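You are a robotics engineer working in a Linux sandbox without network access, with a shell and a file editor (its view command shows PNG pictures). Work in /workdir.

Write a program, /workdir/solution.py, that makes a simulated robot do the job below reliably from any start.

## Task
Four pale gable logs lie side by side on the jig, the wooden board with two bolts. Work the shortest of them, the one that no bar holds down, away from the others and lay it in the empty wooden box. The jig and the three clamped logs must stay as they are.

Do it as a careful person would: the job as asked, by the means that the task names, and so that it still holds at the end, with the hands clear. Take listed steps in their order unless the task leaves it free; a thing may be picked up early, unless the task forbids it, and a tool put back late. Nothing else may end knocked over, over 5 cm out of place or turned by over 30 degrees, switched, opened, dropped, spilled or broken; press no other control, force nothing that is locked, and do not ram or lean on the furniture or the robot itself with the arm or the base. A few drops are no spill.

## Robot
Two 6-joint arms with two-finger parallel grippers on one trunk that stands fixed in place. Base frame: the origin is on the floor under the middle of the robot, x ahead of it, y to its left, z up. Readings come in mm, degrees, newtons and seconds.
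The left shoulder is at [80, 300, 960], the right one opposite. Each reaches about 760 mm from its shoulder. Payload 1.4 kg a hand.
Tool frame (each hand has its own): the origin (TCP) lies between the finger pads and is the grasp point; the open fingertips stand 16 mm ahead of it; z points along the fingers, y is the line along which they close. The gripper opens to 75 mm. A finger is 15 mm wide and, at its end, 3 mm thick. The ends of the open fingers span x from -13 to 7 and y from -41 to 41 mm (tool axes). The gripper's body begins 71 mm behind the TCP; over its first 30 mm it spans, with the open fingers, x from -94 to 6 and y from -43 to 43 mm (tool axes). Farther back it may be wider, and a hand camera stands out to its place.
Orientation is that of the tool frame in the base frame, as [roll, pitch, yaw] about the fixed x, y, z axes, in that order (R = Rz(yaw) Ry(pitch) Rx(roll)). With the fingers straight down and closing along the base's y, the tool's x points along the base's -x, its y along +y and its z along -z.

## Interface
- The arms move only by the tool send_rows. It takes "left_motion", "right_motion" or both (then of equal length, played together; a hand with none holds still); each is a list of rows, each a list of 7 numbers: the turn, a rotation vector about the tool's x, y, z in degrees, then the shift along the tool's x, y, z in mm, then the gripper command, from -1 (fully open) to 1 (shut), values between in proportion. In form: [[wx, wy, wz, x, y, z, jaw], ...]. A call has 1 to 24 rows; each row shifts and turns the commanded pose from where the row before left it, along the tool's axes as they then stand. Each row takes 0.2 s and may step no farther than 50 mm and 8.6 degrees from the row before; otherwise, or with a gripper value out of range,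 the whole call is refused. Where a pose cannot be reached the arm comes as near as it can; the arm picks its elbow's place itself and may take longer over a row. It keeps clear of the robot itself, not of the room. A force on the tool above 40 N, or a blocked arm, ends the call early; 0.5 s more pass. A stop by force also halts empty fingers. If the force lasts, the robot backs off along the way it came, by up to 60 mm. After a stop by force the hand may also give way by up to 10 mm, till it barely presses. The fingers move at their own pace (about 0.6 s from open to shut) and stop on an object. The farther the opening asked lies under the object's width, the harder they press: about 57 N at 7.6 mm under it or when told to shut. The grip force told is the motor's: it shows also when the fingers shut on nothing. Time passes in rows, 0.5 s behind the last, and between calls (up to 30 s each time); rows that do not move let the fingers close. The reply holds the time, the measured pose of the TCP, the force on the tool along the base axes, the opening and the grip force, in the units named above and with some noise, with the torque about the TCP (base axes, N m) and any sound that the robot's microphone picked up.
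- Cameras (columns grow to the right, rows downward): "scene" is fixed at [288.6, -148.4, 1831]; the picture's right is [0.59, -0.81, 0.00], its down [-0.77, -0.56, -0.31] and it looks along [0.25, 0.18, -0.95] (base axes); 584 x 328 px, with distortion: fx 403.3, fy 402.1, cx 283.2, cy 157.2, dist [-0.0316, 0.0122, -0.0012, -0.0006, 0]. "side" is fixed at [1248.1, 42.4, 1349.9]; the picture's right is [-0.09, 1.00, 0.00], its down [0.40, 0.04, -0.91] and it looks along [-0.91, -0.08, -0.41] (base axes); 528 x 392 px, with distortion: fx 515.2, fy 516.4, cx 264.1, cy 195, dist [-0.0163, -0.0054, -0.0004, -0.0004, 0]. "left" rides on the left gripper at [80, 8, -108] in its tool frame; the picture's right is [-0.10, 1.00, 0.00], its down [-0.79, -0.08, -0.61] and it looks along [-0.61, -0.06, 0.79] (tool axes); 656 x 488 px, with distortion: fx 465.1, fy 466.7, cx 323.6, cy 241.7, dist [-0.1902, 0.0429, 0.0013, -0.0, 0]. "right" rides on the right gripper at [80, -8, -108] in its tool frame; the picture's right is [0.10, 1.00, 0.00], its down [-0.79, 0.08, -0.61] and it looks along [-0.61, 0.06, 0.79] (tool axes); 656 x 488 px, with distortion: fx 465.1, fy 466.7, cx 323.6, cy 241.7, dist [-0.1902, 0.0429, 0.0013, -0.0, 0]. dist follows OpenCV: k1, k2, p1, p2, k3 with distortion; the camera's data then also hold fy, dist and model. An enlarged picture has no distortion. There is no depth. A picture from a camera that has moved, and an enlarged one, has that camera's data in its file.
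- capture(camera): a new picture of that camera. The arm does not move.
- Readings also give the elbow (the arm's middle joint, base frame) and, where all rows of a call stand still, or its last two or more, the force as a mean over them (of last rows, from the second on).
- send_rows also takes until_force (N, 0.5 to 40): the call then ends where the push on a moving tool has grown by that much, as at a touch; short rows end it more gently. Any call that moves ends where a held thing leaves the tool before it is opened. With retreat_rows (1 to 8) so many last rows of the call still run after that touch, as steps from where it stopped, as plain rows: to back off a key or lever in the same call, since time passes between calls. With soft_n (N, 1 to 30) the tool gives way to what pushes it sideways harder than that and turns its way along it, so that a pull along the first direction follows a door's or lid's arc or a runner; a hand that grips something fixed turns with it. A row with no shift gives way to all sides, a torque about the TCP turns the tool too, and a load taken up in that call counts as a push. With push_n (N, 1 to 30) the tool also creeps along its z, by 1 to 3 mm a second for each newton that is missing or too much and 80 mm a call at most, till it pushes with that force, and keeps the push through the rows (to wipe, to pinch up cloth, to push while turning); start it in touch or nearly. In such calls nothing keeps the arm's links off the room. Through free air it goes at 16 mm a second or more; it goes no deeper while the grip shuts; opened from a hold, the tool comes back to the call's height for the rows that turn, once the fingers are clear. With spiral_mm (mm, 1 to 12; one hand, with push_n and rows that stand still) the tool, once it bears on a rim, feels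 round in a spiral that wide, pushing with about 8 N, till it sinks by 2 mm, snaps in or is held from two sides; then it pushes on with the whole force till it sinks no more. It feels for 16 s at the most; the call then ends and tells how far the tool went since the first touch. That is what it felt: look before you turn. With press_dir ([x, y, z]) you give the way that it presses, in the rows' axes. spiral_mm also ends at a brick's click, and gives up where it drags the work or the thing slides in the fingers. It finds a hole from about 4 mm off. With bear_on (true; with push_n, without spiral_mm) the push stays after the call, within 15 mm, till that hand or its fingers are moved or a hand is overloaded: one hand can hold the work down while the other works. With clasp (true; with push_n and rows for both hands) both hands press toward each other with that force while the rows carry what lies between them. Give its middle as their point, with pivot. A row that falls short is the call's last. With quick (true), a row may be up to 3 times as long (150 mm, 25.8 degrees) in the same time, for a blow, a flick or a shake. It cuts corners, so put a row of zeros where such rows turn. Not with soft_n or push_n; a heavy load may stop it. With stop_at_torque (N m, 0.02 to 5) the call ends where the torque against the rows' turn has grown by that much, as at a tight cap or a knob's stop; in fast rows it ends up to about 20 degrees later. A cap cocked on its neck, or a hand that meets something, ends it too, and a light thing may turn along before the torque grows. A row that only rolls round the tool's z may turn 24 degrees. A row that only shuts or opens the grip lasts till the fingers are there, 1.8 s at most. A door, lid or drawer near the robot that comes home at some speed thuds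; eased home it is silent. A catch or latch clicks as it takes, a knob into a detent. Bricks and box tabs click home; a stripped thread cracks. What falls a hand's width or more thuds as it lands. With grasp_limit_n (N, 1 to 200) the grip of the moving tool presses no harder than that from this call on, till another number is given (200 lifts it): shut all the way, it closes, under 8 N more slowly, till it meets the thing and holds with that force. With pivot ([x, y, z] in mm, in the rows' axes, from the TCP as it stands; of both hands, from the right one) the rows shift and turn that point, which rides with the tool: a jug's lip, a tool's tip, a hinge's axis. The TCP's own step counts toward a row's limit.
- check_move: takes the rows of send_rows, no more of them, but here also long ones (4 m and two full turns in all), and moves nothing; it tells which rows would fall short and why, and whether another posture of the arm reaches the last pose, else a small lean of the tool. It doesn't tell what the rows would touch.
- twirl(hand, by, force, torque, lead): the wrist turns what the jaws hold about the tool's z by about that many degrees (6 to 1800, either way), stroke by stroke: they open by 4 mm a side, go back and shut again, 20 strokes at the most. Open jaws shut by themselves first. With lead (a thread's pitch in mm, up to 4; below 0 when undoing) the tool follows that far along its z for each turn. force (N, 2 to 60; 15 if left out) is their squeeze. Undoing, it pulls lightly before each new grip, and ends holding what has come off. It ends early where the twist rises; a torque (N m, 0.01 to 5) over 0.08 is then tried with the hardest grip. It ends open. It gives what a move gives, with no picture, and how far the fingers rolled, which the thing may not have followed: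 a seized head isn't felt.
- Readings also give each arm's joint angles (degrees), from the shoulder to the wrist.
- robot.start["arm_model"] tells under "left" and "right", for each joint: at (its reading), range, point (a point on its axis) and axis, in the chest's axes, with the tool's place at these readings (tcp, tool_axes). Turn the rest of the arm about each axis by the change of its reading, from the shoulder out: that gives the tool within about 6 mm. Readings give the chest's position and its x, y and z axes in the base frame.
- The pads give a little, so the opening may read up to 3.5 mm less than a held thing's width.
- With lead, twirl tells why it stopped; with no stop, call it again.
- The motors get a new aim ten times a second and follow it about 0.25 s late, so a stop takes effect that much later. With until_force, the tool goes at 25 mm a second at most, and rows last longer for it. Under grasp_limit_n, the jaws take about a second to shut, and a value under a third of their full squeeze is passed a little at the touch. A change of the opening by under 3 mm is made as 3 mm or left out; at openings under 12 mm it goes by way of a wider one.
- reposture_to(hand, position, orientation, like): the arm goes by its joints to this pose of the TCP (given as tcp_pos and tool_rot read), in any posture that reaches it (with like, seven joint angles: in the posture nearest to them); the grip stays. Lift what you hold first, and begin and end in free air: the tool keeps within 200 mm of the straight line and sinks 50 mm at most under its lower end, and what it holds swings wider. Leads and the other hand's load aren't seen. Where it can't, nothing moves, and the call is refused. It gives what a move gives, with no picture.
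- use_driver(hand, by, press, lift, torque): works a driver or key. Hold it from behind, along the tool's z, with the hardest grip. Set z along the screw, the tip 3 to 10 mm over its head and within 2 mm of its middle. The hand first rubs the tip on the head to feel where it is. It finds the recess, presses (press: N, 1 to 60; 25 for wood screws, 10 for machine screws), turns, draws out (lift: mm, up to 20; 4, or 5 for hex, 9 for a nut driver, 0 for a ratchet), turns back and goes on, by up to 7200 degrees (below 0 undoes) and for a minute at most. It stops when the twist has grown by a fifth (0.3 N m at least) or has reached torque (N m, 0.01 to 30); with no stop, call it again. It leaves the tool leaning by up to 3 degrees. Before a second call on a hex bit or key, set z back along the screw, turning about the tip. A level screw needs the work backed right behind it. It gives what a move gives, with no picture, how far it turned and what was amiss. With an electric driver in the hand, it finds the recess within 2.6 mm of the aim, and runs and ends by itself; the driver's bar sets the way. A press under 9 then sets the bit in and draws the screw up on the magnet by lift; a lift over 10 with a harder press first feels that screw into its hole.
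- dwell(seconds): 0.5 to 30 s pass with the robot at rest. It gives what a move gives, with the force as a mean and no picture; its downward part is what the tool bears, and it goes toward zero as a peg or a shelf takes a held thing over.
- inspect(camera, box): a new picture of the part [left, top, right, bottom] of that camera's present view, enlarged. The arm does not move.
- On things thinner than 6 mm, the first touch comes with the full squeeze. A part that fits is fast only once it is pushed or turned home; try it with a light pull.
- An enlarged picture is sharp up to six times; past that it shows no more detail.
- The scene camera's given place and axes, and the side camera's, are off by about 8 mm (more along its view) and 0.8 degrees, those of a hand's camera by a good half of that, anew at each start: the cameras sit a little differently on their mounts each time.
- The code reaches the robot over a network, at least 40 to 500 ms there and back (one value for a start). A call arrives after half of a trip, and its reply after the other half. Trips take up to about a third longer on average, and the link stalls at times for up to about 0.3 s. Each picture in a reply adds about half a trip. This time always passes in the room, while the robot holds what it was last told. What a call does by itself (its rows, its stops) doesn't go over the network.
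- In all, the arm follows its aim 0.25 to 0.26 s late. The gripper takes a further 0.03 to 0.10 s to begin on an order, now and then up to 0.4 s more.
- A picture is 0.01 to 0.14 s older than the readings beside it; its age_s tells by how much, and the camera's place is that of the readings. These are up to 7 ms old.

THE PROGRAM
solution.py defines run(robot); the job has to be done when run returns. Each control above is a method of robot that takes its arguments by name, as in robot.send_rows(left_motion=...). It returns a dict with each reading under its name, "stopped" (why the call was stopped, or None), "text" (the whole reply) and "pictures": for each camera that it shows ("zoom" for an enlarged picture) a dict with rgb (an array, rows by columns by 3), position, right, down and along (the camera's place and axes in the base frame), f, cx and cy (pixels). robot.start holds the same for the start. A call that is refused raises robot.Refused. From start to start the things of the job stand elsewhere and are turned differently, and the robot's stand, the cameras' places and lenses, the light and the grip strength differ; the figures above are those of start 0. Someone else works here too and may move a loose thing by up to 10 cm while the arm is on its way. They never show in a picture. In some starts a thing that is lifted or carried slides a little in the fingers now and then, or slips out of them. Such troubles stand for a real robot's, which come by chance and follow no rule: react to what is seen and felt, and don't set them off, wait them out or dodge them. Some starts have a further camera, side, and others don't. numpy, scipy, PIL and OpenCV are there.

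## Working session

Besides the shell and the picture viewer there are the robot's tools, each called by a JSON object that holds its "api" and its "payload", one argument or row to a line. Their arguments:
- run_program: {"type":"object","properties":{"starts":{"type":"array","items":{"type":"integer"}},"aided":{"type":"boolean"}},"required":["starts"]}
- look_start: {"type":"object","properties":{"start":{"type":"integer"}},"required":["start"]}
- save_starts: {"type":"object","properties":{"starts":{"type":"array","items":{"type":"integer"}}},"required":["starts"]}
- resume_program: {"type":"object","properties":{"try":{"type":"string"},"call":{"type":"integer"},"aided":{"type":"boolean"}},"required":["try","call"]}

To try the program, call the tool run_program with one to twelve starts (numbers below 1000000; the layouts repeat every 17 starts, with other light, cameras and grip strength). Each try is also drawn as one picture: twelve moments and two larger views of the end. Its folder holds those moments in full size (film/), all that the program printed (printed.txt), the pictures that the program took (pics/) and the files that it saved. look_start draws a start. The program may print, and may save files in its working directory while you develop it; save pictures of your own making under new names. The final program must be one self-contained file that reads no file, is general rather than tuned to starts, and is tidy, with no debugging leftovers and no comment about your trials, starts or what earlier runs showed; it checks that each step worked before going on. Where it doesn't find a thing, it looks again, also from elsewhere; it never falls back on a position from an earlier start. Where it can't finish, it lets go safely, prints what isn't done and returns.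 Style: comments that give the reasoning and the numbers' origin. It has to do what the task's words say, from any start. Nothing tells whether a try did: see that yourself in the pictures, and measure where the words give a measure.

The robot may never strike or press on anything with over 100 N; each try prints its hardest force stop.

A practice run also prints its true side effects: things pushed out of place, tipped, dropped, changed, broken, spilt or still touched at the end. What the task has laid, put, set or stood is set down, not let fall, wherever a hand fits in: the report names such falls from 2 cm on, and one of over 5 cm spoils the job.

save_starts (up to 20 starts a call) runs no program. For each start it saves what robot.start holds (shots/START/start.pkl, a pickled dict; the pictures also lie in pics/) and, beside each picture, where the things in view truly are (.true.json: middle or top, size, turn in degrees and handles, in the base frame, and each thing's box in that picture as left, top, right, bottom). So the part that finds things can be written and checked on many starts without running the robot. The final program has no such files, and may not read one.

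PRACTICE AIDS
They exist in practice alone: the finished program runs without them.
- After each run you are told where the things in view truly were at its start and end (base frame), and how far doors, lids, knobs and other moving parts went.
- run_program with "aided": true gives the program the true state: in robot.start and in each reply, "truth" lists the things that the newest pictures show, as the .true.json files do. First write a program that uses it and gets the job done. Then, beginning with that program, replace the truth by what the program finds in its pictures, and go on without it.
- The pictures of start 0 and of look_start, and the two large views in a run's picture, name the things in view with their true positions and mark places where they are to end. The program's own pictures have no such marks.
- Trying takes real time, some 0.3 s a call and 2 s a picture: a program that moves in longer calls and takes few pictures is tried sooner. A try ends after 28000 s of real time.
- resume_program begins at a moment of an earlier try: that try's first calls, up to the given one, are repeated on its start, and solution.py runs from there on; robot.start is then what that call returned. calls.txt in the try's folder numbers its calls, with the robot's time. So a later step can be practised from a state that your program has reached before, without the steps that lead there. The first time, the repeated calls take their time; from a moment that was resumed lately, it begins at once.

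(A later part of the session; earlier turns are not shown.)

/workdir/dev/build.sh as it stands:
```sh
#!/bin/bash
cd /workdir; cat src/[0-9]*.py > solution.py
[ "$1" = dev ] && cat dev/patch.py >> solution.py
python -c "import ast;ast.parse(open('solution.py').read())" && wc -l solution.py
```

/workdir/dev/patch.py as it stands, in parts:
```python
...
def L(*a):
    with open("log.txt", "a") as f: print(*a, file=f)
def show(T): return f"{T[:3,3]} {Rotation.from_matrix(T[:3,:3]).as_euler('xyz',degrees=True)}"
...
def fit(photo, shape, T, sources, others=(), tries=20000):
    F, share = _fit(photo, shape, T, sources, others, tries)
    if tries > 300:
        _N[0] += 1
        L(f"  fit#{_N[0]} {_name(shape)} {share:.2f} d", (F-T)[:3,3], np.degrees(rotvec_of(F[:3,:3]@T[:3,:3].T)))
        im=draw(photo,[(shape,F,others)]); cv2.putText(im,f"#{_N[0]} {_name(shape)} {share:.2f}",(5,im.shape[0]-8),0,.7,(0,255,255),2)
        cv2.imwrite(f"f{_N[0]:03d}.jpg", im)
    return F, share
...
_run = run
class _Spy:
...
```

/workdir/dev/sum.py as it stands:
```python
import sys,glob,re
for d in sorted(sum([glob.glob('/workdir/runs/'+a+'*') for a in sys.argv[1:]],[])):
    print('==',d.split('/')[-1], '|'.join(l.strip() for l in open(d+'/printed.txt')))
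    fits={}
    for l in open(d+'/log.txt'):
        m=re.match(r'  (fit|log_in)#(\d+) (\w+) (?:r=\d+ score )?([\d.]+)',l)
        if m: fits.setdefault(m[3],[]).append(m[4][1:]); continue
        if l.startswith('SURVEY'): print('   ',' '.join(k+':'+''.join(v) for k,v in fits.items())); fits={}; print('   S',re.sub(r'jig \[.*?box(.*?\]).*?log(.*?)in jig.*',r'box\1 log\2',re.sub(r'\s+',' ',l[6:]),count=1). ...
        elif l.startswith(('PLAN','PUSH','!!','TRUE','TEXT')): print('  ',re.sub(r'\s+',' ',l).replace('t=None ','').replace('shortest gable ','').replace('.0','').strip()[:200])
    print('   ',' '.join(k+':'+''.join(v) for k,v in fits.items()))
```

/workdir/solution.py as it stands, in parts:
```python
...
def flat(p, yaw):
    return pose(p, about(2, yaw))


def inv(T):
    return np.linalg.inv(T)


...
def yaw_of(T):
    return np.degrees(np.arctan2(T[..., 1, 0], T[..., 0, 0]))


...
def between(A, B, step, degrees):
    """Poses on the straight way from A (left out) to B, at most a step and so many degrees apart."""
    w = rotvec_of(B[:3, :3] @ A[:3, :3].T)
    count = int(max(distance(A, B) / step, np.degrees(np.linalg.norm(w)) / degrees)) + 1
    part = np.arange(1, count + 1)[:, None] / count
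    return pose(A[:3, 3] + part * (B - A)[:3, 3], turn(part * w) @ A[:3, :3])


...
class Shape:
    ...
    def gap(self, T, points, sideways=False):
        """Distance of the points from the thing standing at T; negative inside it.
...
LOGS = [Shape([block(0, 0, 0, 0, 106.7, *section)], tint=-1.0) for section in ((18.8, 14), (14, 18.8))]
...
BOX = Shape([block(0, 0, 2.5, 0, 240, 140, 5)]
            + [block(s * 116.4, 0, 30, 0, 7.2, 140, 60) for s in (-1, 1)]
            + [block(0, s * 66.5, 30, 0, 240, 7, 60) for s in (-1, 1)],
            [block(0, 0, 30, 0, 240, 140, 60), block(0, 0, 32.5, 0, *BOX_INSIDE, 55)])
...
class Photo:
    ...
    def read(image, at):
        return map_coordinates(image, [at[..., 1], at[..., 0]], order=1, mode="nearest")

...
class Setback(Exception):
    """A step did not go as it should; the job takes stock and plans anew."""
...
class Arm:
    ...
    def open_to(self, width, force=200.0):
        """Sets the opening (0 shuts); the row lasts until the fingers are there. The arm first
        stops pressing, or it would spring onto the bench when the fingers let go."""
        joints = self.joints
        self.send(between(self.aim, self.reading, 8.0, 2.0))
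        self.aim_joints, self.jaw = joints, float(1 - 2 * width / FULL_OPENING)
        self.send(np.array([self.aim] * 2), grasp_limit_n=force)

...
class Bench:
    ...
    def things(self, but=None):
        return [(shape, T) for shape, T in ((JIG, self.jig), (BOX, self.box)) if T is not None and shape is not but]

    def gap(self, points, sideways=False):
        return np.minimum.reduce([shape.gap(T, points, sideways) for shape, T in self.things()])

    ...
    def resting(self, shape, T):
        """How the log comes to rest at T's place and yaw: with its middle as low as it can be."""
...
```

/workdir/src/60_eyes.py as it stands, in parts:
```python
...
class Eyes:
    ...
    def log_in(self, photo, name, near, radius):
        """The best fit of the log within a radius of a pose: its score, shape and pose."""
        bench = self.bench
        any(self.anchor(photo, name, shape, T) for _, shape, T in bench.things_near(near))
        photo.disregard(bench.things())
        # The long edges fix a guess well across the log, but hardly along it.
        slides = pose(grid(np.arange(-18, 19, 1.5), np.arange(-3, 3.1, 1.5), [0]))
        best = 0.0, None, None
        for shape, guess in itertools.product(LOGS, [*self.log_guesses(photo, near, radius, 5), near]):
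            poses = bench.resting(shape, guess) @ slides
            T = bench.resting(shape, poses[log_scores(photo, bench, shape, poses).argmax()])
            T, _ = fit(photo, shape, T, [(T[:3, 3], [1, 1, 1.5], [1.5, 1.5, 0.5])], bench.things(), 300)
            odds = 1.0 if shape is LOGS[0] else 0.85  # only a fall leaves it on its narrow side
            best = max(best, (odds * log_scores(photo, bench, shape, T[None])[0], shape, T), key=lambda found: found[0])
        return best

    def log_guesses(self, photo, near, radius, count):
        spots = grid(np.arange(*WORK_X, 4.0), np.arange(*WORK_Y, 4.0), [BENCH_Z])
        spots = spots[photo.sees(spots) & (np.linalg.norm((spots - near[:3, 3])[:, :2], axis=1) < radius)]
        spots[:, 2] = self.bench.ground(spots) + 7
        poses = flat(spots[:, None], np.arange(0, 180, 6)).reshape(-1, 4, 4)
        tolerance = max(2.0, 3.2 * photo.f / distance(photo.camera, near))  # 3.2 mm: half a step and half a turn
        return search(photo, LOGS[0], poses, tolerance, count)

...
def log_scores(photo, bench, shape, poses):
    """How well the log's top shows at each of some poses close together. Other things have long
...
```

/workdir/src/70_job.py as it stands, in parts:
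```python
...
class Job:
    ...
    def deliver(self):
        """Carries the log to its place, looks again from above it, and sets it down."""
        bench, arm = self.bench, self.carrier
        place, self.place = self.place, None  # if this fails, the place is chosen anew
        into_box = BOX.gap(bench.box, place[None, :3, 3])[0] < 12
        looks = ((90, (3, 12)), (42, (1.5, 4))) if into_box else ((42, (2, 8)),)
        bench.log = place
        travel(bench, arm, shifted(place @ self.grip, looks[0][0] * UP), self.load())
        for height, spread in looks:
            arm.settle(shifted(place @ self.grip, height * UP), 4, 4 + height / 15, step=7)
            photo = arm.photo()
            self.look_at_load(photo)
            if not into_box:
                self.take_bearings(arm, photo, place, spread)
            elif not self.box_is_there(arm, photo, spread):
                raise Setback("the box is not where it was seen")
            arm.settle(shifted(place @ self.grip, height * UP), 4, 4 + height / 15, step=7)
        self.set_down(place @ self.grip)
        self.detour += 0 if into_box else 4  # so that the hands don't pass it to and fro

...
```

{"api": "run_program", "payload": {
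  "starts": [25,26,27,28,29,31],
  "aided": true
}}

```text
start 25: the program ran to its end; ended at 154 s after 93 calls; force stops 0; side effects: none; picture: runs/019_start25/film.png
truly, at the start (base frame, mm): shortest gable log middle [586.0, 171.0, 887.0], turned -60.0 degrees; kit box top [602.0, -129.0, 875.0], turned -41.0 degrees; short gable log middle [602.0, 181.0, 888.0], turned -60.0 degrees; long gable log middle [619.0, 191.0, 890.0], turned -60.0 degrees; longest gable log middle [636.0, 201.0, 891.0], turned -60.0 degrees; kit box middle [602.0, -129.0, 900.0], turned -41.0 degrees; long hold-down bar middle [659.0, 197.0, 906.0], turned -33.0 degrees; small parts jig middle [667.0, 230.0, 905.0], turned -90.0 degrees; left wing nut middle [661.0, 195.0, 921.0], turned -90.0 degrees; heel block middle [717.0, 161.0, 897.0], turned -120.0 degrees; heel block middle [665.0, 71.0, 893.0], turned -60.0 degrees; eraser middle [785.0, 390.0, 876.0], turned -102.0 degrees; sanding block middle [800.0, -370.0, 885.0], turned -82.0 degrees; pine offcut middle [791.0, -190.0, 877.0], turned -133.0 degrees; pine offcut middle [800.0, -145.0, 877.0], turned -9.0 degrees
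truly, at the end (base frame, mm): shortest gable log middle [596.0, -108.0, 882.0], turned -30.0 degrees; kit box top [602.0, -129.0, 875.0], turned -41.0 degrees; short gable log middle [603.0, 181.0, 888.0], turned -59.0 degrees; long gable log middle [619.0, 191.0, 890.0], turned -59.0 degrees; longest gable log middle [636.0, 201.0, 891.0], turned -60.0 degrees; kit box middle [602.0, -129.0, 900.0], turned -41.0 degrees; long hold-down bar middle [659.0, 197.0, 906.0], turned -33.0 degrees; left wing nut middle [661.0, 195.0, 921.0], turned -90.0 degrees; small parts jig middle [667.0, 230.0, 905.0], turned -90.0 degrees
The shortest log lies in the box.

start 26: the program ran to its end; ended at 196 s after 112 calls; force stops 0; side effects: none; picture: runs/019_start26/film.png
truly, at the start (base frame, mm): shortest gable log middle [536.0, 121.0, 887.0], turned -60.0 degrees; kit box top [522.0, -278.0, 875.0], turned -100.0 degrees; kit box middle [522.0, -278.0, 900.0], turned -100.0 degrees; short gable log middle [552.0, 131.0, 888.0], turned -60.0 degrees; long gable log middle [569.0, 141.0, 890.0], turned -60.0 degrees; longest gable log middle [586.0, 151.0, 891.0], turned -60.0 degrees; small parts jig middle [617.0, 180.0, 905.0], turned -90.0 degrees; long hold-down bar middle [609.0, 147.0, 906.0], turned -33.0 degrees; left wing nut middle [611.0, 145.0, 921.0], turned -90.0 degrees; heel block middle [667.0, 111.0, 897.0], turned -120.0 degrees; eraser middle [735.0, 340.0, 876.0], turned -102.0 degrees; heel block middle [615.0, 21.0, 893.0], turned -60.0 degrees; pine offcut middle [741.0, -240.0, 877.0], turned -133.0 degrees
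truly, at the end (base frame, mm): shortest gable log middle [522.0, -287.0, 885.0], turned 80.0 degrees; kit box top [522.0, -278.0, 875.0], turned -100.0 degrees; kit box middle [522.0, -278.0, 900.0], turned -100.0 degrees; short gable log middle [552.0, 131.0, 888.0], turned -60.0 degrees; long gable log middle [569.0, 141.0, 890.0], turned -60.0 degrees; longest gable log middle [586.0, 151.0, 891.0], turned -60.0 degrees; small parts jig middle [617.0, 180.0, 905.0], turned -90.0 degrees; long hold-down bar middle [609.0, 147.0, 906.0], turned -33.0 degrees; left wing nut middle [611.0, 145.0, 921.0], turned -90.0 degrees; eraser middle [735.0, 340.0, 876.0], turned -102.0 degrees
Setback: the right arm was stopped: stopped in row 22 (right hand): the held thing left the tool; the commanded pose is now the measured one
The shortest log lies in the box.

start 27: the program ran to its end; ended at 159 s after 92 calls; force stops 0; side effects: none; picture: runs/019_start27/film.png
truly, at the start (base frame, mm): shortest gable log middle [586.0, 171.0, 887.0], turned -60.0 degrees; kit box top [641.0, -127.0, 875.0], turned 77.0 degrees; short gable log middle [602.0, 181.0, 888.0], turned -60.0 degrees; long gable log middle [619.0, 191.0, 890.0], turned -60.0 degrees; longest gable log middle [636.0, 201.0, 891.0], turned -60.0 degrees; long hold-down bar middle [659.0, 197.0, 906.0], turned -33.0 degrees; small parts jig middle [667.0, 230.0, 905.0], turned -90.0 degrees; left wing nut middle [661.0, 195.0, 921.0], turned -90.0 degrees; kit box middle [641.0, -127.0, 900.0], turned 77.0 degrees; heel block middle [717.0, 161.0, 897.0], turned -120.0 degrees; heel block middle [665.0, 71.0, 893.0], turned -60.0 degrees; eraser middle [785.0, 390.0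, 876.0], turned -102.0 degrees; sanding block middle [800.0, -370.0, 885.0], turned -82.0 degrees; pine offcut middle [791.0, -190.0, 877.0], turned -133.0 degrees; pine offcut middle [800.0, -145.0, 877.0], turned -9.0 degrees; pine offcut middle [794.0, -100.0, 877.0], turned -125.0 degrees
truly, at the end (base frame, mm): shortest gable log middle [648.0, -163.0, 882.0], turned -124.0 degrees; kit box top [641.0, -127.0, 875.0], turned 77.0 degrees; short gable log middle [602.0, 181.0, 888.0], turned -60.0 degrees; long gable log middle [619.0, 191.0, 890.0], turned -60.0 degrees; longest gable log middle [636.0, 201.0, 891.0], turned -60.0 degrees; long hold-down bar middle [659.0, 197.0, 906.0], turned -33.0 degrees; left wing nut middle [661.0, 195.0, 921.0], turned -90.0 degrees; small parts jig middle [667.0, 230.0, 905.0], turned -90.0 degrees; kit box middle [641.0, -127.0, 900.0], turned 77.0 degrees
The shortest log lies in the box.

start 28: the program ran to its end; ended at 101 s after 64 calls; force stops 0; side effects: none; picture: runs/019_start28/film.png
truly, at the start (base frame, mm): shortest gable log middle [536.0, 221.0, 887.0], turned -60.0 degrees; kit box top [545.0, -73.0, 875.0], turned 178.0 degrees; short gable log middle [552.0, 231.0, 888.0], turned -60.0 degrees; long gable log middle [569.0, 241.0, 890.0], turned -60.0 degrees; longest gable log middle [586.0, 251.0, 891.0], turned -60.0 degrees; long hold-down bar middle [609.0, 247.0, 906.0], turned -33.0 degrees; left wing nut middle [611.0, 245.0, 921.0], turned -90.0 degrees; small parts jig middle [617.0, 280.0, 905.0], turned -90.0 degrees; kit box middle [545.0, -73.0, 900.0], turned 178.0 degrees; heel block middle [615.0, 121.0, 893.0], turned -60.0 degrees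; heel block middle [667.0, 211.0, 897.0], turned -120.0 degrees; sanding block middle [750.0, -320.0, 885.0], turned -82.0 degrees; eraser middle [735.0, 440.0, 876.0], turned -102.0 degrees; pine offcut middle [741.0, -140.0, 877.0], turned -133.0 degrees; pine offcut middle [750.0, -95.0, 877.0], turned -9.0 degrees; safety glasses middle [761.0, -565.0, 892.0], turned -170.0 degrees
truly, at the end (base frame, mm): shortest gable log middle [536.0, -73.0, 882.0], turned -2.0 degrees; kit box top [545.0, -73.0, 875.0], turned 178.0 degrees; short gable log middle [553.0, 231.0, 888.0], turned -60.0 degrees; long gable log middle [569.0, 241.0, 890.0], turned -60.0 degrees; longest gable log middle [586.0, 251.0, 891.0], turned -60.0 degrees; left wing nut middle [611.0, 245.0, 921.0], turned -90.0 degrees; long hold-down bar middle [609.0, 247.0, 906.0], turned -33.0 degrees; small parts jig middle [617.0, 280.0, 905.0], turned -90.0 degrees; kit box middle [545.0, -73.0, 900.0], turned 178.0 degrees; heel block middle [615.0, 121.0, 893.0], turned -60.0 degrees; heel block middle [667.0, 211.0, 897.0], turned -120.0 degrees
The shortest log lies in the box.

start 29: the program ran to its end; ended at 162 s after 91 calls; force stops 0; side effects: none; picture: runs/019_start29/film.png
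truly, at the start (base frame, mm): shortest gable log middle [536.0, 171.0, 887.0], turned -60.0 degrees; kit box top [547.0, -150.0, 875.0], turned -92.0 degrees; short gable log middle [552.0, 181.0, 888.0], turned -60.0 degrees; long gable log middle [569.0, 191.0, 890.0], turned -60.0 degrees; longest gable log middle [586.0, 201.0, 891.0], turned -60.0 degrees; small parts jig middle [617.0, 230.0, 905.0], turned -90.0 degrees; long hold-down bar middle [609.0, 197.0, 906.0], turned -33.0 degrees; left wing nut middle [611.0, 195.0, 921.0], turned -90.0 degrees; kit box middle [547.0, -150.0, 900.0], turned -92.0 degrees; heel block middle [667.0, 161.0, 897.0], turned -120.0 degrees; heel block middle [615.0, 71.0, 893.0], turned -60.0 degrees; eraser middle [735.0, 390.0, 876.0], turned -102.0 degrees; sanding block middle [750.0, -370.0, 885.0], turned -82.0 degrees
truly, at the end (base frame, mm): shortest gable log middle [546.0, -173.0, 882.0], turned 89.0 degrees; kit box top [547.0, -150.0, 875.0], turned -92.0 degrees; short gable log middle [552.0, 181.0, 888.0], turned -60.0 degrees; long gable log middle [569.0, 191.0, 890.0], turned -60.0 degrees; longest gable log middle [586.0, 201.0, 891.0], turned -60.0 degrees; kit box middle [547.0, -150.0, 900.0], turned -92.0 degrees; long hold-down bar middle [609.0, 197.0, 906.0], turned -33.0 degrees; left wing nut middle [611.0, 195.0, 921.0], turned -90.0 degrees; small parts jig middle [617.0, 230.0, 905.0], turned -90.0 degrees; heel block middle [667.0, 161.0, 897.0], turned -120.0 degrees; heel block middle [614.0, 71.0, 893.0], turned -60.0 degrees; eraser middle [735.0, 390.0, 876.0], turned -102.0 degrees
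The shortest log lies in the box.

start 31: the program ran to its end; ended at 212 s after 106 calls; force stops 0; side effects: none; picture: runs/019_start31/film.png
truly, at the start (base frame, mm): shortest gable log middle [586.0, 171.0, 887.0], turned -60.0 degrees; kit box top [675.0, -161.0, 875.0], turned 98.0 degrees; short gable log middle [602.0, 181.0, 888.0], turned -60.0 degrees; long gable log middle [619.0, 191.0, 890.0], turned -60.0 degrees; longest gable log middle [636.0, 201.0, 891.0], turned -60.0 degrees; long hold-down bar middle [659.0, 197.0, 906.0], turned -33.0 degrees; small parts jig middle [667.0, 230.0, 905.0], turned -90.0 degrees; left wing nut middle [661.0, 195.0, 921.0], turned -90.0 degrees; kit box middle [675.0, -161.0, 900.0], turned 98.0 degrees; heel block middle [717.0, 161.0, 897.0], turned -120.0 degrees; heel block middle [665.0, 71.0, 893.0], turned -60.0 degrees; eraser middle [785.0, 390.0, 876.0], turned -102.0 degrees; sanding block middle [800.0, -370.0, 885.0], turned -82.0 degrees; pine offcut middle [791.0, -190.0, 877.0], turned -133.0 degrees; pine offcut middle [800.0, -145.0, 877.0], turned -9.0 degrees; pine offcut middle [794.0, -100.0, 877.0], turned -125.0 degrees
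truly, at the end (base frame, mm): shortest gable log middle [683.0, -224.0, 882.0], turned 9.0 degrees; kit box top [676.0, -162.0, 875.0], turned 98.0 degrees; short gable log middle [602.0, 181.0, 888.0], turned -60.0 degrees; long gable log middle [619.0, 191.0, 890.0], turned -60.0 degrees; longest gable log middle [636.0, 201.0, 891.0], turned -60.0 degrees; long hold-down bar middle [659.0, 197.0, 906.0], turned -33.0 degrees; left wing nut middle [661.0, 195.0, 921.0], turned -90.0 degrees; small parts jig middle [667.0, 230.0, 905.0], turned -90.0 degrees; kit box middle [676.0, -162.0, 900.0], turned 98.0 degrees
Setback: the log is not where it was seen
The shortest log lies in the box.
```

```bash
cd /workdir && python dev/sum.py 019_start26 019_start31 019_start27 | cut -c1-230; for d in runs/019_*; do grep -A4 "^set_down" $d/log.txt | grep "move to" | sed 's/.*err//; s/\].*//' | tr '\n' ' '; echo; done
```

```text
== 019_start26 Setback: the right arm was stopped: stopped in row 22 (right hand): the held thing left the tool; the commanded pose is now the measured one|The shortest log lies in the box.
   TRUE log [536, 121, 887] -60 5 [877, 897]
   TRUE kit box [522, -278, 900] -100 0 [870, 930]
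    FING:.83.83 JIG:.69.71 BOX:.73 scene:.80
   S box [ 517.7 -285.7 870. ] log [531.2 113.1 886.9] [ -3.4 2.3 120.6]
   PLAN None
   PUSH left [531.2 113.1 886.9] [ 3.4 -2.3 -59.4] [63.5 0. 12.2] [180. 30. 180.]
   TRUE log [482, 168, 877] -49 0 [870, 884]
    hJIGBOX:.62.69.69 LOG:.53.60.76 JIG:.72.76 BOX:.72 scene:.87
   S box [ 517.7 -285.7 870. ] log [477.9 159.7 877. ] [ 0. 0. 131.5]
   PLAN (16, 'left', -48, '[-28. 0. 9.5] [180. 38. 180.]', '[480. -88. 877.] [ 0. 0. -12.]')
   TRUE log [481, -89, 914] -13 1 [906, 922]
   TRUE log [489, -85, 877] -12 0 [870, 884]
    hJIGBOX:.52.54.53 LOG:.66.63.59.62 hBOXJIG:.62 JIG:.72 BOX:.72.70 scene:.85
   S box [ 517.7 -285.7 870. ] log [485. -92.9 877. ] [ 0. 0. 168.4]
   PLAN (22.1, 'right', -12, '[-0.8 0. 10.6] [180. 12. 180.]', '[ 515.7 -297.5 882. ] [ 0. 0. 80.2]')
   TEXT time_s: 143.1 left_tcp_pos: [318.8, 382.2, 985.4] left_tool_rot: [177.5, 7.7, -170.9] left_force: [-0.8, 1.2, -0.9] left_moment: [04, -02, -01] left_width: 75 left_grasp_force: 0 left_joint angle
   !! move the right arm was stopped: stopped in row 22 (right hand): the held thing left the tool; the commanded pose is now the measured one
   !! deliver the right arm was stopped: stopped in row 22 (right hand): the held thing left the tool; the commanded pose is now the measured one
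   TRUE log [532, -274, 885] 78 90 [875, 894]
    hBOXJIG:.54.53.45 hLOG:.77.76.78 JIG:.72 BOX:.73.76 scene:.66
   S box [ 517.7 -285.7 870. ] log [ 527.1 -282.2 884.4] [ 0. 0. 77.6]
   PLAN (20.6, 'right', 78, '[-0.8 0. 8.2] [180. 12. 180.]', '[ 515.7 -297.5 884.4] [ 0. 0. 80.2]')
   TRUE log [523, -287, 977] 80 96 [965, 990]
   TRUE log [520, -287, 921] 80 90 [910, 932]
   TRUE log [522, -287, 885] 80 90 [875, 894]
    hBOXJIG:.57 LOGe:.72.67.68.68 hBOX:.49.38.55.43 hLOGe:.73 BOX:.55.42.72.76 JIG:.72 scene:.64
   S box [ 517.7 -285.7 870. ] log [ 517.1 -295.1 884.4] [ 0. 0. 80.1]
    
== 019_start27 The shortest log lies in the box.
   TRUE log [586, 171, 887] -60 5 [877, 897]
   TRUE kit box [641, -127, 900] 77 0 [870, 930]
    FING:.75.90 JIG:.69.71 BOX:.85 scene:.82
   S box [ 633.9 -126.7 870. ] log [579.6 172.4 886.9] [ 3.4 -2.3 -60. ]
   PLAN None
   PUSH left [579.6 172.4 886.9] [ 3.4 -2.3 -60. ] [62.4 0. 11.9] [180. 34. 180.]
   TRUE log [537, 224, 882] -52 6 [870, 894]
    hJIGBOX:.60.64.64 LOG:.48.67.81 JIG:.71.73 BOX:.85 scene:.80
   S box [ 633.9 -126.8 870. ] log [532. 226.2 877. ] [ 0. 0. 128.9]
   PLAN (7.5, 'left', -51, '[-42. 0. 9.5] [180. 38. 180.]', '[516. 8. 877.] [ 0. 0. -96.]')
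   TRUE log [523, 3, 926] -95 8 [911, 941]
   TRUE log [523, 3, 877] -95 0 [870, 884]
    hJIGBOX:.42.45.48.70 hJIG:.39 hBOX:.66 hLOG:.50 LOG:.53.51.72 JIG:.72.77 BOX:.85 scene:.87
   S box [ 633.9 -126.8 870. ] log [517.1 4.1 877. ] [ 0. 0. 84.6]
   PLAN (11.1, 'right', 85, '[-8. 0. 9.5] [180. 38. 180.]', '[ 634.4 -163.9 882. ] [ 0. 0. 56.7]')
   TRUE log [640, -169, 977] -126 9 [963, 992]
   TRUE log [645, -162, 919] -125 6 [908, 931]
   TRUE log [648, -163, 882] -124 0 [875, 889]
    hJIGBOX:.51.49.44 LOG:.66.71.58.67.46 hBOX:.55.60 BOX:.55.62.85.84 JIG:.71 scene:.83
   S box [ 633.6 -126.5 870. ] log [ 640.8 -162.9 882. ] [ 0. 0. 55.4]
    
== 019_start31 Setback: the log is not where it was seen|The shortest log lies in the box.
   TRUE log [586, 171, 887] -60 5 [877, 897]
   TRUE kit box [675, -161, 900] 98 0 [870, 930]
    FING:.80.89 JIG:.73.78 BOX:.67 scene:.80
   S box [ 661.1 -176.6 870. ] log [578.4 156.7 887. ] [ -3.4 2.3 119.2]
   PLAN None
   PUSH left [578.4 156.7 887. ] [ 3.4 -2.3 -60.8] [62.4 0. 11.9] [180. 34. 180.]
   TRUE log [531, 219, 877] -46 0 [870, 884]
    hJIGBOX:.68.71.73 LOG:.70.78.89 JIG:.73.80 BOX:.67 scene:.74
   S box [ 661. -176.7 870. ] log [524.2 205.3 877. ] [ 0. 0. 132.8]
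   PLAN (5.2, 'left', -47, '[-28. 0. 9.5] [180. 38. 180.]', '[528. -40. 877.] [ 0. 0. 12.]')
   TRUE log [536, -19, 909] 12 2 [901, 918]
   TRUE log [543, -29, 877] 14 0 [870, 884]
    hJIGBOX:.53.52.51 LOG:.64.58.48.79 hBOXJIG:.55 JIG:.74 BOX:.68.70 scene:.76
   S box [ 661. -176.7 870. ] log [531.2 -42.6 877. ] [ 0. 0. 12.7]
   PLAN (8.3, 'right', 13, '[-8. 0. 9.5] [180. 38. 180.]', '[ 666.5 -224.4 882. ] [0. 0. 6.6]')
   TRUE log [632, -1, 877] 14 0 [870, 884]
   !! pick the log is not where it was seen
    hBOXJIG:.58.58 LOG:.75.04 JIG:.74 BOX:.67.70.70 scene:.52.90
   S box [ 660.9 -176.7 870. ] log [621.1 -15.9 877. ] [ 0. 0. 12.6]
   PLAN (-1.1, 'right', 13, '[-28. 0. 9.5] [180. 38. 180.]', '[ 667.9 -236.3 882. ] [0. 0. 6.6]')
   TRUE log [680, -228, 971] 7 2 [962, 980]
   TRUE kit box [676, -162, 900] 98 0 [870, 930]
   TRUE log [685, -223, 916] 8 1 [908, 925]
   TRUE log [683, -224, 882] 9 0 [875, 889]
    hBOXJIG:.63.58.55 LOG:.73.70.69.70.66 hBOX:.58.60 BOX:.58.60.68.66 JIG:.73 scene:.83
   S box [ 662.2 -177.9 870. ] log [ 667.1 -240. 882. ] [0. 0. 7.3]
    
 [-0.5  0.7  7.9  [-0.9  1.6  0.8  [ 3.6 -0.2  9.5  [-1.7 -1.1 -6.4 
 [ 3.1 -2.7 10.2  [ 0.3  0.9 -1.2  [ 2.2 -0.1  9.7  [-0.3  0.3 -2.6 
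 [2.1 0.5 9.3  [0.2 0.2 0.7  [4.9 1.1 8.7  [-3.  -1.1 -4.8 
 [ 0.3 -0.6 10.2  [-1.5  3.  -2.5 
 [ 3.7 -3.2  9.7  [-0.2 -0.4 -4.5  [-0.5  0.8 10.4  [-0.5  0.  -0.5 
 [ 1.8 -1.4  9.1  [-0.4  0.4 -1.2  [ 2.4  0.4 17.5  [-0.5 -0.3  4.4 
```

View /workdir/runs/019_start26/film.png

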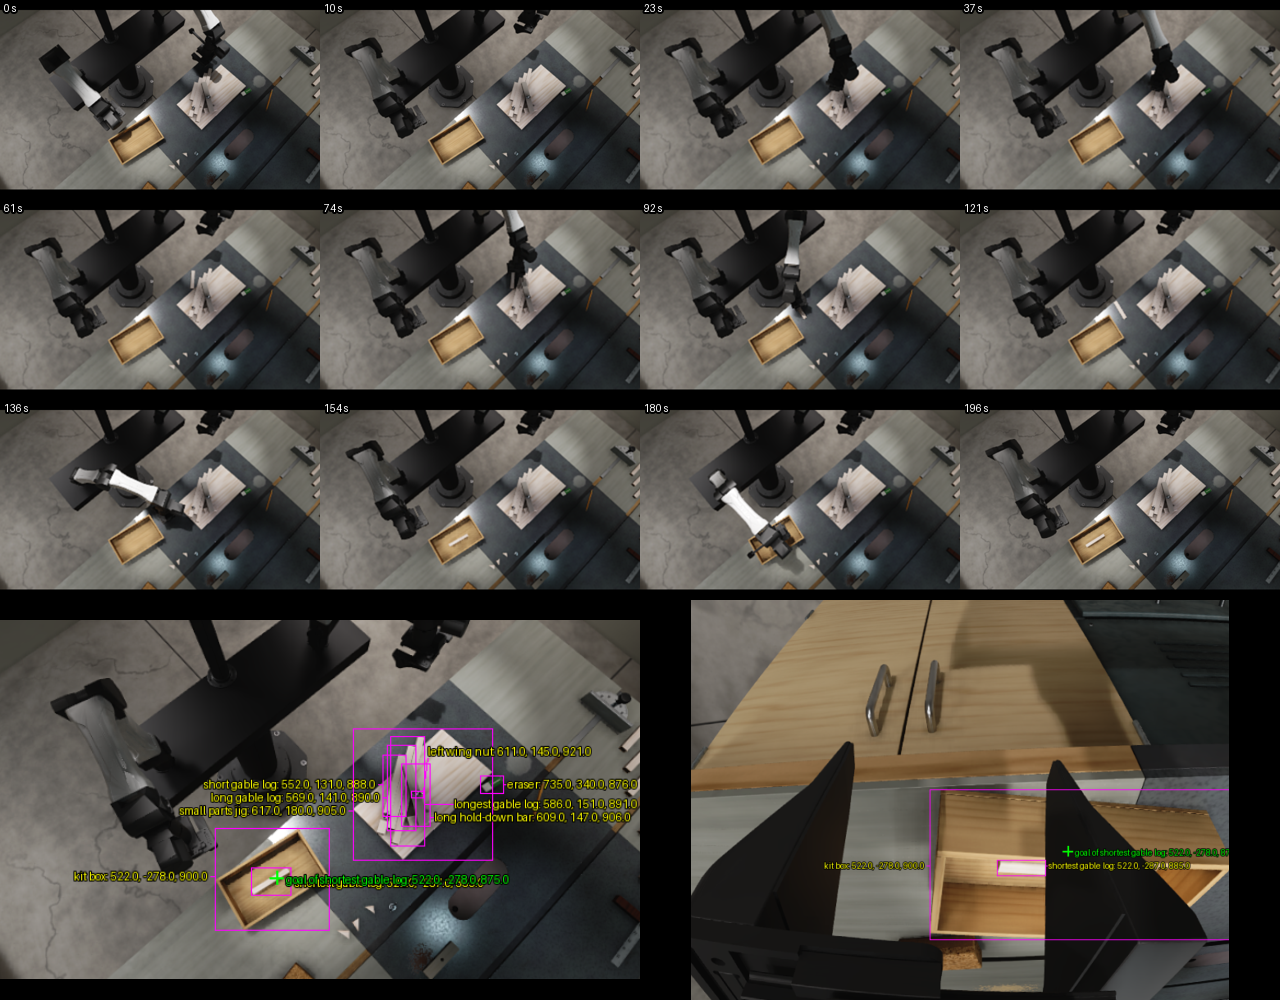

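```bash
cd /workdir && python - <<'E'
p='src/60_eyes.py'; s=open(p).read()
old=s[s.index("        best = 0.0, None, None\n        for shape, guess"):s.index("    def log_guesses")]
new='''        fits = []
        for shape, guess in itertools.product(LOGS, [*self.log_guesses(photo, near, radius, 5), near]):
            poses = bench.resting(shape, guess) @ slides
            T = bench.resting(shape, poses[log_scores(photo, bench, shape, poses).argmax()])
            T, _ = fit(photo, shape, T, [(T[:3, 3], [1, 1, 1.5], [1.5, 1.5, 0.5])], bench.things(), 300)
            fits.append((log_scores(photo, bench, shape, T[None])[0], shape, T))
        # Only a fall leaves the log on its narrow side, so that has to fit clearly better.
        return max(fits, key=lambda found: found[0] * (1 if found[1] is LOGS[0] else 0.87))

'''
s=s.replace(old,new); open(p,'w').write(s)
p='src/70_job.py'; s=open(p).read()
s=s.replace("self.detour += 0 if into_box else 4","self.detour += 0 if into_box else 2"); open(p,'w').write(s)
E
cat > dev/exp6.py <<'E'

_F = {"drops": 0, "box": 0, "rng": None, "just": False}
_travel = travel
def travel(bench, arm, goal, load=()):
    if len(load) and _F["drops"] < NDROPS and _F["rng"].random() < 0.75:
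        _F["drops"] += 1
        move = arm.move
        def part(A, B, G):
            way = between(A, B, 5, 2); k = int(_F["rng"].uniform(0.1, 1.0) * len(way))
            move(A, way[k])
        arm.move = part
        try: _travel(bench, arm, goal, load)
        finally: del arm.move
        L("TEXT FAKE DROP at", show(arm.tool))
        arm.open_to(26); arm.open_to(0)
        raise Setback("fake slip %d" % _F["drops"])
    _travel(bench, arm, goal, load)
_deliver = Job.deliver
def _fake_deliver(self):
    b = self.bench
    if _F["box"] < NBOX and _F["drops"] >= NDROPS and BOX.gap(b.box, self.place[None, :3, 3])[0] < 12:
        _F["box"] += 1; g = _F["rng"]; a = g.uniform(0.5 * np.pi, 1.5 * np.pi)
        new = flat(b.box[:3, 3] + g.uniform(25, 100) * np.array([np.cos(a), np.sin(a), 0]), yaw_of(b.box) + g.uniform(-6, 6))
        L("TEXT FAKE BOX", show(b.box), "->", show(new))
        self.place = new @ inv(b.box) @ self.place; b.box = new
    _deliver(self)
Job.deliver = _fake_deliver
def run(robot):
    _F["rng"] = np.random.default_rng(int(robot.start["pictures"]["scene"]["rgb"].sum()) % 100000)
    _run(_Spy(robot))
NDROPS, NBOX = 3, 1
E
sed -i 's/elif "eard" in r\["text"\] or "sound" in r\["text"\]: L("TEXT", r\["text"\]\[:500\].replace("\\n", " "))/elif r["stopped"]: L("TEXT", r["stopped"][:60])/' dev/patch.py; tail -6 dev/patch.py; dev/build.sh dev && cat dev/exp6.py >> solution.py
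```

```text
                        if v != self._last.get(t["name"]): L("TRUE", f"t={r.get('time_s')}", t["name"], *v)
                        self._last[t["name"]] = v
            elif r["stopped"]: L("TEXT", r["stopped"][:60])
            return r
        return call
def run(robot): _run(_Spy(robot))
1290 solution.py
```

{"api": "run_program", "payload": {
  "starts": [30,32,33,34],
  "aided": true
}}

```text
start 30: the program ran to its end; ended at 251 s after 164 calls; force stops 0; side effects: none; picture: runs/020_start30/film.png
truly, at the start (base frame, mm): shortest gable log middle [536.0, 171.0, 887.0], turned -60.0 degrees; kit box top [546.0, -120.0, 875.0], turned 106.0 degrees; short gable log middle [552.0, 181.0, 888.0], turned -60.0 degrees; long gable log middle [569.0, 191.0, 890.0], turned -60.0 degrees; longest gable log middle [586.0, 201.0, 891.0], turned -60.0 degrees; small parts jig middle [617.0, 230.0, 905.0], turned -90.0 degrees; kit box middle [546.0, -120.0, 900.0], turned 106.0 degrees; long hold-down bar middle [609.0, 197.0, 906.0], turned -33.0 degrees; left wing nut middle [611.0, 195.0, 921.0], turned -90.0 degrees; heel block middle [667.0, 161.0, 897.0], turned -120.0 degrees; heel block middle [615.0, 71.0, 893.0], turned -60.0 degrees; eraser middle [735.0, 390.0, 876.0], turned -102.0 degrees; sanding block middle [750.0, -370.0, 885.0], turned -82.0 degrees; pine offcut middle [741.0, -190.0, 877.0], turned -133.0 degrees; pine offcut middle [750.0, -145.0, 877.0], turned -9.0 degrees; pine offcut middle [744.0, -100.0, 877.0], turned -125.0 degrees
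truly, at the end (base frame, mm): shortest gable log middle [531.0, -111.0, 882.0], turned -67.0 degrees; kit box top [526.0, -77.0, 875.0], turned 105.0 degrees; short gable log middle [551.0, 186.0, 888.0], turned -60.0 degrees; long gable log middle [568.0, 195.0, 890.0], turned -60.0 degrees; longest gable log middle [585.0, 205.0, 891.0], turned -60.0 degrees; long hold-down bar middle [608.0, 202.0, 906.0], turned -33.0 degrees; left wing nut middle [610.0, 200.0, 921.0], turned -90.0 degrees; small parts jig middle [616.0, 234.0, 905.0], turned -90.0 degrees; kit box middle [526.0, -77.0, 900.0], turned 105.0 degrees; heel block middle [666.0, 165.0, 897.0], turned -121.0 degrees; heel block middle [613.0, 75.0, 893.0], turned -60.0 degrees; eraser middle [735.0, 390.0, 876.0], turned -102.0 degrees
Setback: fake slip 1
Setback: no hand can get at the log
Setback: the fingers missed the log
Setback: the fingers did not get down to the log
Setback: fake slip 2
The shortest log lies in the box.

start 32: the program ran to its end; ended at 261 s after 155 calls; force stops 0; side effects: none; picture: runs/020_start32/film.png
truly, at the start (base frame, mm): shortest gable log middle [586.0, 121.0, 887.0], turned -60.0 degrees; kit box top [585.0, -218.0, 875.0], turned -95.0 degrees; kit box middle [585.0, -218.0, 900.0], turned -95.0 degrees; short gable log middle [602.0, 131.0, 888.0], turned -60.0 degrees; long gable log middle [619.0, 141.0, 890.0], turned -60.0 degrees; longest gable log middle [636.0, 151.0, 891.0], turned -60.0 degrees; small parts jig middle [667.0, 180.0, 905.0], turned -90.0 degrees; long hold-down bar middle [659.0, 147.0, 906.0], turned -33.0 degrees; left wing nut middle [661.0, 145.0, 921.0], turned -90.0 degrees; heel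 block middle [717.0, 111.0, 897.0], turned -120.0 degrees; heel block middle [665.0, 21.0, 893.0], turned -60.0 degrees; pine offcut middle [791.0, -240.0, 877.0], turned -133.0 degrees; pine offcut middle [800.0, -195.0, 877.0], turned -9.0 degrees; sanding block middle [800.0, -420.0, 885.0], turned -82.0 degrees; pine offcut middle [794.0, -150.0, 877.0], turned -125.0 degrees
truly, at the end (base frame, mm): shortest gable log middle [603.0, -241.0, 885.0], turned 64.0 degrees; kit box top [585.0, -218.0, 875.0], turned -95.0 degrees; kit box middle [585.0, -218.0, 900.0], turned -95.0 degrees; short gable log middle [602.0, 131.0, 888.0], turned -60.0 degrees; long gable log middle [619.0, 141.0, 890.0], turned -60.0 degrees; longest gable log middle [636.0, 151.0, 891.0], turned -60.0 degrees; long hold-down bar middle [659.0, 147.0, 906.0], turned -33.0 degrees; left wing nut middle [661.0, 145.0, 921.0], turned -90.0 degrees; small parts jig middle [667.0, 180.0, 905.0], turned -90.0 degrees
Setback: fake slip 1
Setback: fake slip 2
Setback: fake slip 3
The shortest log lies in the box.

start 33: the program ran to its end; ended at 265 s after 192 calls; force stops 0; side effects: none; picture: runs/020_start33/film.png
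truly, at the start (base frame, mm): shortest gable log middle [536.0, 171.0, 887.0], turned -60.0 degrees; kit box top [541.0, -108.0, 875.0], turned -119.0 degrees; short gable log middle [552.0, 181.0, 888.0], turned -60.0 degrees; long gable log middle [569.0, 191.0, 890.0], turned -60.0 degrees; longest gable log middle [586.0, 201.0, 891.0], turned -60.0 degrees; small parts jig middle [617.0, 230.0, 905.0], turned -90.0 degrees; long hold-down bar middle [609.0, 197.0, 906.0], turned -33.0 degrees; left wing nut middle [611.0, 195.0, 921.0], turned -90.0 degrees; kit box middle [541.0, -108.0, 900.0], turned -119.0 degrees; heel block middle [667.0, 161.0, 897.0], turned -120.0 degrees; heel block middle [615.0, 71.0, 893.0], turned -60.0 degrees; sanding block middle [750.0, -370.0, 885.0], turned -82.0 degrees; pine offcut middle [741.0, -190.0, 877.0], turned -133.0 degrees; pine offcut middle [750.0, -145.0, 877.0], turned -9.0 degrees; pine offcut middle [744.0, -100.0, 877.0], turned -125.0 degrees; left cupboard door middle [510.0, -252.0, 461.0], turned to 0.0 degrees (shut 0.0, open 110.0)
truly, at the end (base frame, mm): shortest gable log middle [537.0, -118.0, 882.0], turned 61.0 degrees; kit box top [541.0, -108.0, 875.0], turned -119.0 degrees; short gable log middle [552.0, 181.0, 888.0], turned -60.0 degrees; long gable log middle [569.0, 191.0, 890.0], turned -60.0 degrees; longest gable log middle [586.0, 201.0, 891.0], turned -60.0 degrees; kit box middle [541.0, -108.0, 900.0], turned -119.0 degrees; long hold-down bar middle [609.0, 198.0, 906.0], turned -33.0 degrees; left wing nut middle [611.0, 196.0, 921.0], turned -90.0 degrees; small parts jig middle [617.0, 230.0, 905.0], turned -90.0 degrees; heel block middle [667.0, 161.0, 897.0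], turned -120.0 degrees; sanding block middle [750.0, -370.0, 885.0], turned -82.0 degrees
truly, parts that move: left cupboard door turns from 0 (shut) to 110 (open) degrees: 0 at the start, 0 to 0 on the way, 0 at the end
Setback: fake slip 1
Setback: fake slip 2
Setback: fake slip 3
Setback: the box is not where it was seen
The shortest log lies in the box.

start 34: the program ran to its end; ended at 429 s after 232 calls; force stops 0; side effects: gable log on the floor; picture: runs/020_start34/film.png
truly, at the start (base frame, mm): shortest gable log middle [586.0, 171.0, 887.0], turned -60.0 degrees; kit box top [563.0, -148.0, 875.0], turned 116.0 degrees; kit box middle [563.0, -148.0, 900.0], turned 116.0 degrees; short gable log middle [602.0, 181.0, 888.0], turned -60.0 degrees; long gable log middle [619.0, 191.0, 890.0], turned -60.0 degrees; longest gable log middle [636.0, 201.0, 891.0], turned -60.0 degrees; long hold-down bar middle [659.0, 197.0, 906.0], turned -33.0 degrees; small parts jig middle [667.0, 230.0, 905.0], turned -90.0 degrees; left wing nut middle [661.0, 195.0, 921.0], turned -90.0 degrees; heel block middle [717.0, 161.0, 897.0], turned -120.0 degrees; heel block middle [665.0, 71.0, 893.0], turned -60.0 degrees; eraser middle [785.0, 390.0, 876.0], turned -102.0 degrees; sanding block middle [800.0, -370.0, 885.0], turned -82.0 degrees; pine offcut middle [791.0, -190.0, 877.0], turned -133.0 degrees; pine offcut middle [800.0, -145.0, 877.0], turned -9.0 degrees; pine offcut middle [794.0, -100.0, 877.0], turned -125.0 degrees
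truly, at the end (base frame, mm): shortest gable log middle [544.0, -62.0, 7.0], turned -99.0 degrees; kit box top [563.0, -148.0, 875.0], turned 116.0 degrees; kit box middle [563.0, -148.0, 900.0], turned 116.0 degrees; short gable log middle [603.0, 181.0, 888.0], turned -59.0 degrees; long gable log middle [619.0, 191.0, 890.0], turned -59.0 degrees; longest gable log middle [636.0, 201.0, 891.0], turned -60.0 degrees; long hold-down bar middle [659.0, 197.0, 906.0], turned -33.0 degrees; left wing nut middle [661.0, 195.0, 921.0], turned -90.0 degrees; small parts jig middle [667.0, 230.0, 905.0], turned -90.0 degrees
Setback: the left arm was stopped: stopped in row 6 (left hand): the held thing left the tool; the commanded pose is now the measured one
Setback: no hand can get at the log
Setback: the log is not where it was seen
Setback: the log was not found
Setback: the log was not found
Setback: the log was not found
Setback: the log was not found
Setback: the log was not found
Not done: the shortest log was not seen lying in the box.
```

```bash
cd /workdir && python dev/sum.py 020_start34 020_start30 | cut -c1-230 | grep -v "TEXT stopped"
```

```text
== 020_start30 Setback: fake slip 1|Setback: no hand can get at the log|Setback: the fingers missed the log|Setback: the fingers did not get down to the log|Setback: fake slip 2|The shortest log lies in the box.
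   TRUE log [536, 171, 887] -60 5 [877, 897]
   TRUE kit box [546, -120, 900] 106 0 [870, 930]
    FING:.86.88 JIG:.71.68 BOX:.75 scene:.78
   S box [ 556.4 -127.4 870. ] log [544.4 163. 886.9] [ 3.4 -2.3 -59.2]
   PLAN None
   PUSH left [544.4 163. 886.9] [ 3.4 -2.3 -59.2] [63.5 0. 12.2] [180. 30. 180.]
   TRUE log [484, 221, 877] -53 0 [870, 884]
    hJIGBOX:.71.75.74 LOG:.67.72.87 JIG:.74.75 BOX:.75 scene:.83
   S box [ 556.5 -127.5 870. ] log [493.5 213.3 877. ] [ 0. 0. 126.8]
   PLAN (10.4, 'left', -53, '[-42. 0. 9.5] [180. 38. 180.]', '[ 553.1 -116. 882. ] [ 0. 0. -73.3]')
   TEXT FAKE DROP at [ 520. -1.1 1004.6] [179.6 37.9 111.2]
   !! deliver fake slip 1
   TRUE log [534, -37, 915] -73 40 [875, 954]
   TRUE kit box [546, -120, 900] 107 0 [870, 930]
    hJIGBOX:.55.57.57 LOG:.68.62.67 JIG:.74.81.80.81.79 BOX:.74.75.70.68 scene:.38.45.31.31.32.31 side:.67
   S box [ 556.5 -127.5 870. ] log [547.2 -52.1 913.1] [ 0. -33. 104.6]
   PLAN None
   !! plan_push no hand can get at the log
   !! push no hand can get at the log
    JIG:.74 BOX:.74.74.70 scene:.49.58
   S box [ 556.5 -127.4 870. ] log [544.9 -48.5 913.1] [ 0. -33. 104.4]
   PLAN (3, 'right', 104, '[-4.5 0. 10.4] [180. 25. 180.]', '[ 559.9 -138.9 882. ] [ 0. 0. 66.7]')
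   TRUE log [532, -29, 914] -73 39 [875, 953]
   TRUE kit box [543, -112, 900] 107 0 [870, 930]
   TRUE log [522, -4, 913] -74 37 [875, 951]
   TRUE kit box [533, -82, 900] 106 0 [870, 930]
   !! pick the fingers missed the log
   TRUE log [522, -6, 911] -73 35 [875, 948]
   TRUE kit box [532, -80, 900] 106 0 [870, 930]
    hBOXJIG:.46 LOG:.71.65 hBOX:.49.33 hLOG:.43 JIG:.74.81.81.80.81 BOX:.51.74.73.70.67 scene:.28.44.31.30.30.30 side:.74
   S box [542.5 -87.8 870. ] log [533.4 -17.1 910.8] [ 0. -31. 105.8]
   PLAN (8.4, 'right', 106, '[-4.5 0. 10.4] [180. 25. 180.]', '[ 561.5 -119.7 882. ] [ 0. 0. 76.6]')
   TRUE log [519, -5, 911] -75 34 [875, 947]
   TRUE kit box [526, -77, 900] 105 0 [870, 930]
   !! pick the fingers did not get down to the log
    hBOXJIG:.51.45.46 LOG:.67.82.80 JIG:.74 BOX:.75.75 scene:.75
   S box [536.9 -84.9 870. ] log [530.3 -14.9 910.8] [ 0. -31. 104.2]
   PLAN (11.1, 'right', 104, '[17.5 0. 10.4] [180. 25. 180.]', '[ 546.2 -119.7 882. ] [ 0. 0. 84.9]')
   TEXT FAKE DROP at [ 548.1 -102. 984.4] [-171.6 29.5 -93.1]
   !! deliver fake slip 2
   TRUE log [531, -111, 882] -67 0 [875, 889]
    hBOXJIG:.49.45 LOG:.83.85.79 hBOX:.59 JIG:.73 BOX:.76.75 scene:.85
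   S box [536.9 -84.9 870. ] log [ 541.7 -119. 882. ] [ 0. 0. 113.3]
   PLAN (4.2, 'right', -67, '[19.2 0. 10.6] [180. 19. 180.]', '[ 537.4 -122. 882. ] [ 0. 0. 74.9]')
    
== 020_start34 Setback: the left arm was stopped: stopped in row 6 (left hand): the held thing left the tool; the commanded pose is now the measured one|Setback: no hand can get at the log|Setback: the log is not where it was seen
   TRUE log [586, 171, 887] -60 5 [877, 897]
   TRUE kit box [563, -148, 900] 116 0 [870, 930]
    FING:.81.87 JIG:.71.71 BOX:.84 scene:.82
   S box [ 567.8 -154.8 870. ] log [591. 164.1 886.9] [ 3.4 -2.3 -59.8]
   PLAN None
   PUSH left [591. 164.1 886.9] [ 3.4 -2.3 -59.8] [61.4 0. 11.5] [180. 38. 180.]
   TRUE log [535, 220, 882] -50 6 [870, 894]
    hJIGBOX:.69.67.66 LOG:.74.69.84 JIG:.72.72 BOX:.84 scene:.81
   S box [ 567.8 -154.8 870. ] log [542.6 214.2 877. ] [ 0. 0. 130.9]
   PLAN (9.4, 'left', -49, '[-42. 0. 9.5] [180. 38. 180.]', '[540. 24. 877.] [ 0. 0. -12.]')
   !! move the left arm was stopped: stopped in row 6 (left hand): the held thing left the tool; the commanded pose is now the measured one
   !! deliver the left arm was stopped: stopped in row 6 (left hand): the held thing left the tool; the commanded pose is now the measured one
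   TRUE log [544, -62, 7] -99 180 [0, 14]
    hJIGBOX:.53.50.54 LOG:.48.49.55 JIG:.73.69.70.66.67 BOX:.84.80.81.80 scene:.31.54.11.11.14.24 side:.63
   S box [ 567.8 -154.8 870. ] log [614. -88.3 936.3] [ 9.1 -0. 114.9]
   PLAN None
   !! plan_push no hand can get at the log
   !! push no hand can get at the log
    JIG:.73.48 BOX:.84.82.78.80.80.80.84.57.58.58.61.61.66.44.66.66 scene:.28.53.07.11.16.38 side:.48.53.02.03.01 None:.35.32.44.55
   S box [ 567.8 -154.8 870. ] log [611.9 147.2 902.2] [ -9.1 2.3 120.3]
   PLAN (10.2, 'left', -60, '[-8. 0. 9.5] [180. 38. 180.]', '[540. 24. 877.] [ 0. 0. -12.]')
   !! pick the log is not where it was seen
   !! survey the log was not found
   !! survey the log was not found
   !! survey the log was not found
   !! survey the log was not found
   !! survey the log was not found
    hJIGBOX:.60 LOG:.33 JIG:.73.71.70.74.66.70.52.48.47.62.73.71.70.74.70.51.48.48.64.73.72.70.87.74.70.53.49.48.63.72.71.70.74.70.52.49.48.63.73.71.70.87.74.70.52.49.48.63 BOX:.84.80.81.58.58.56.60.47.65.84.80.80.80.57.59.61.57.4
```

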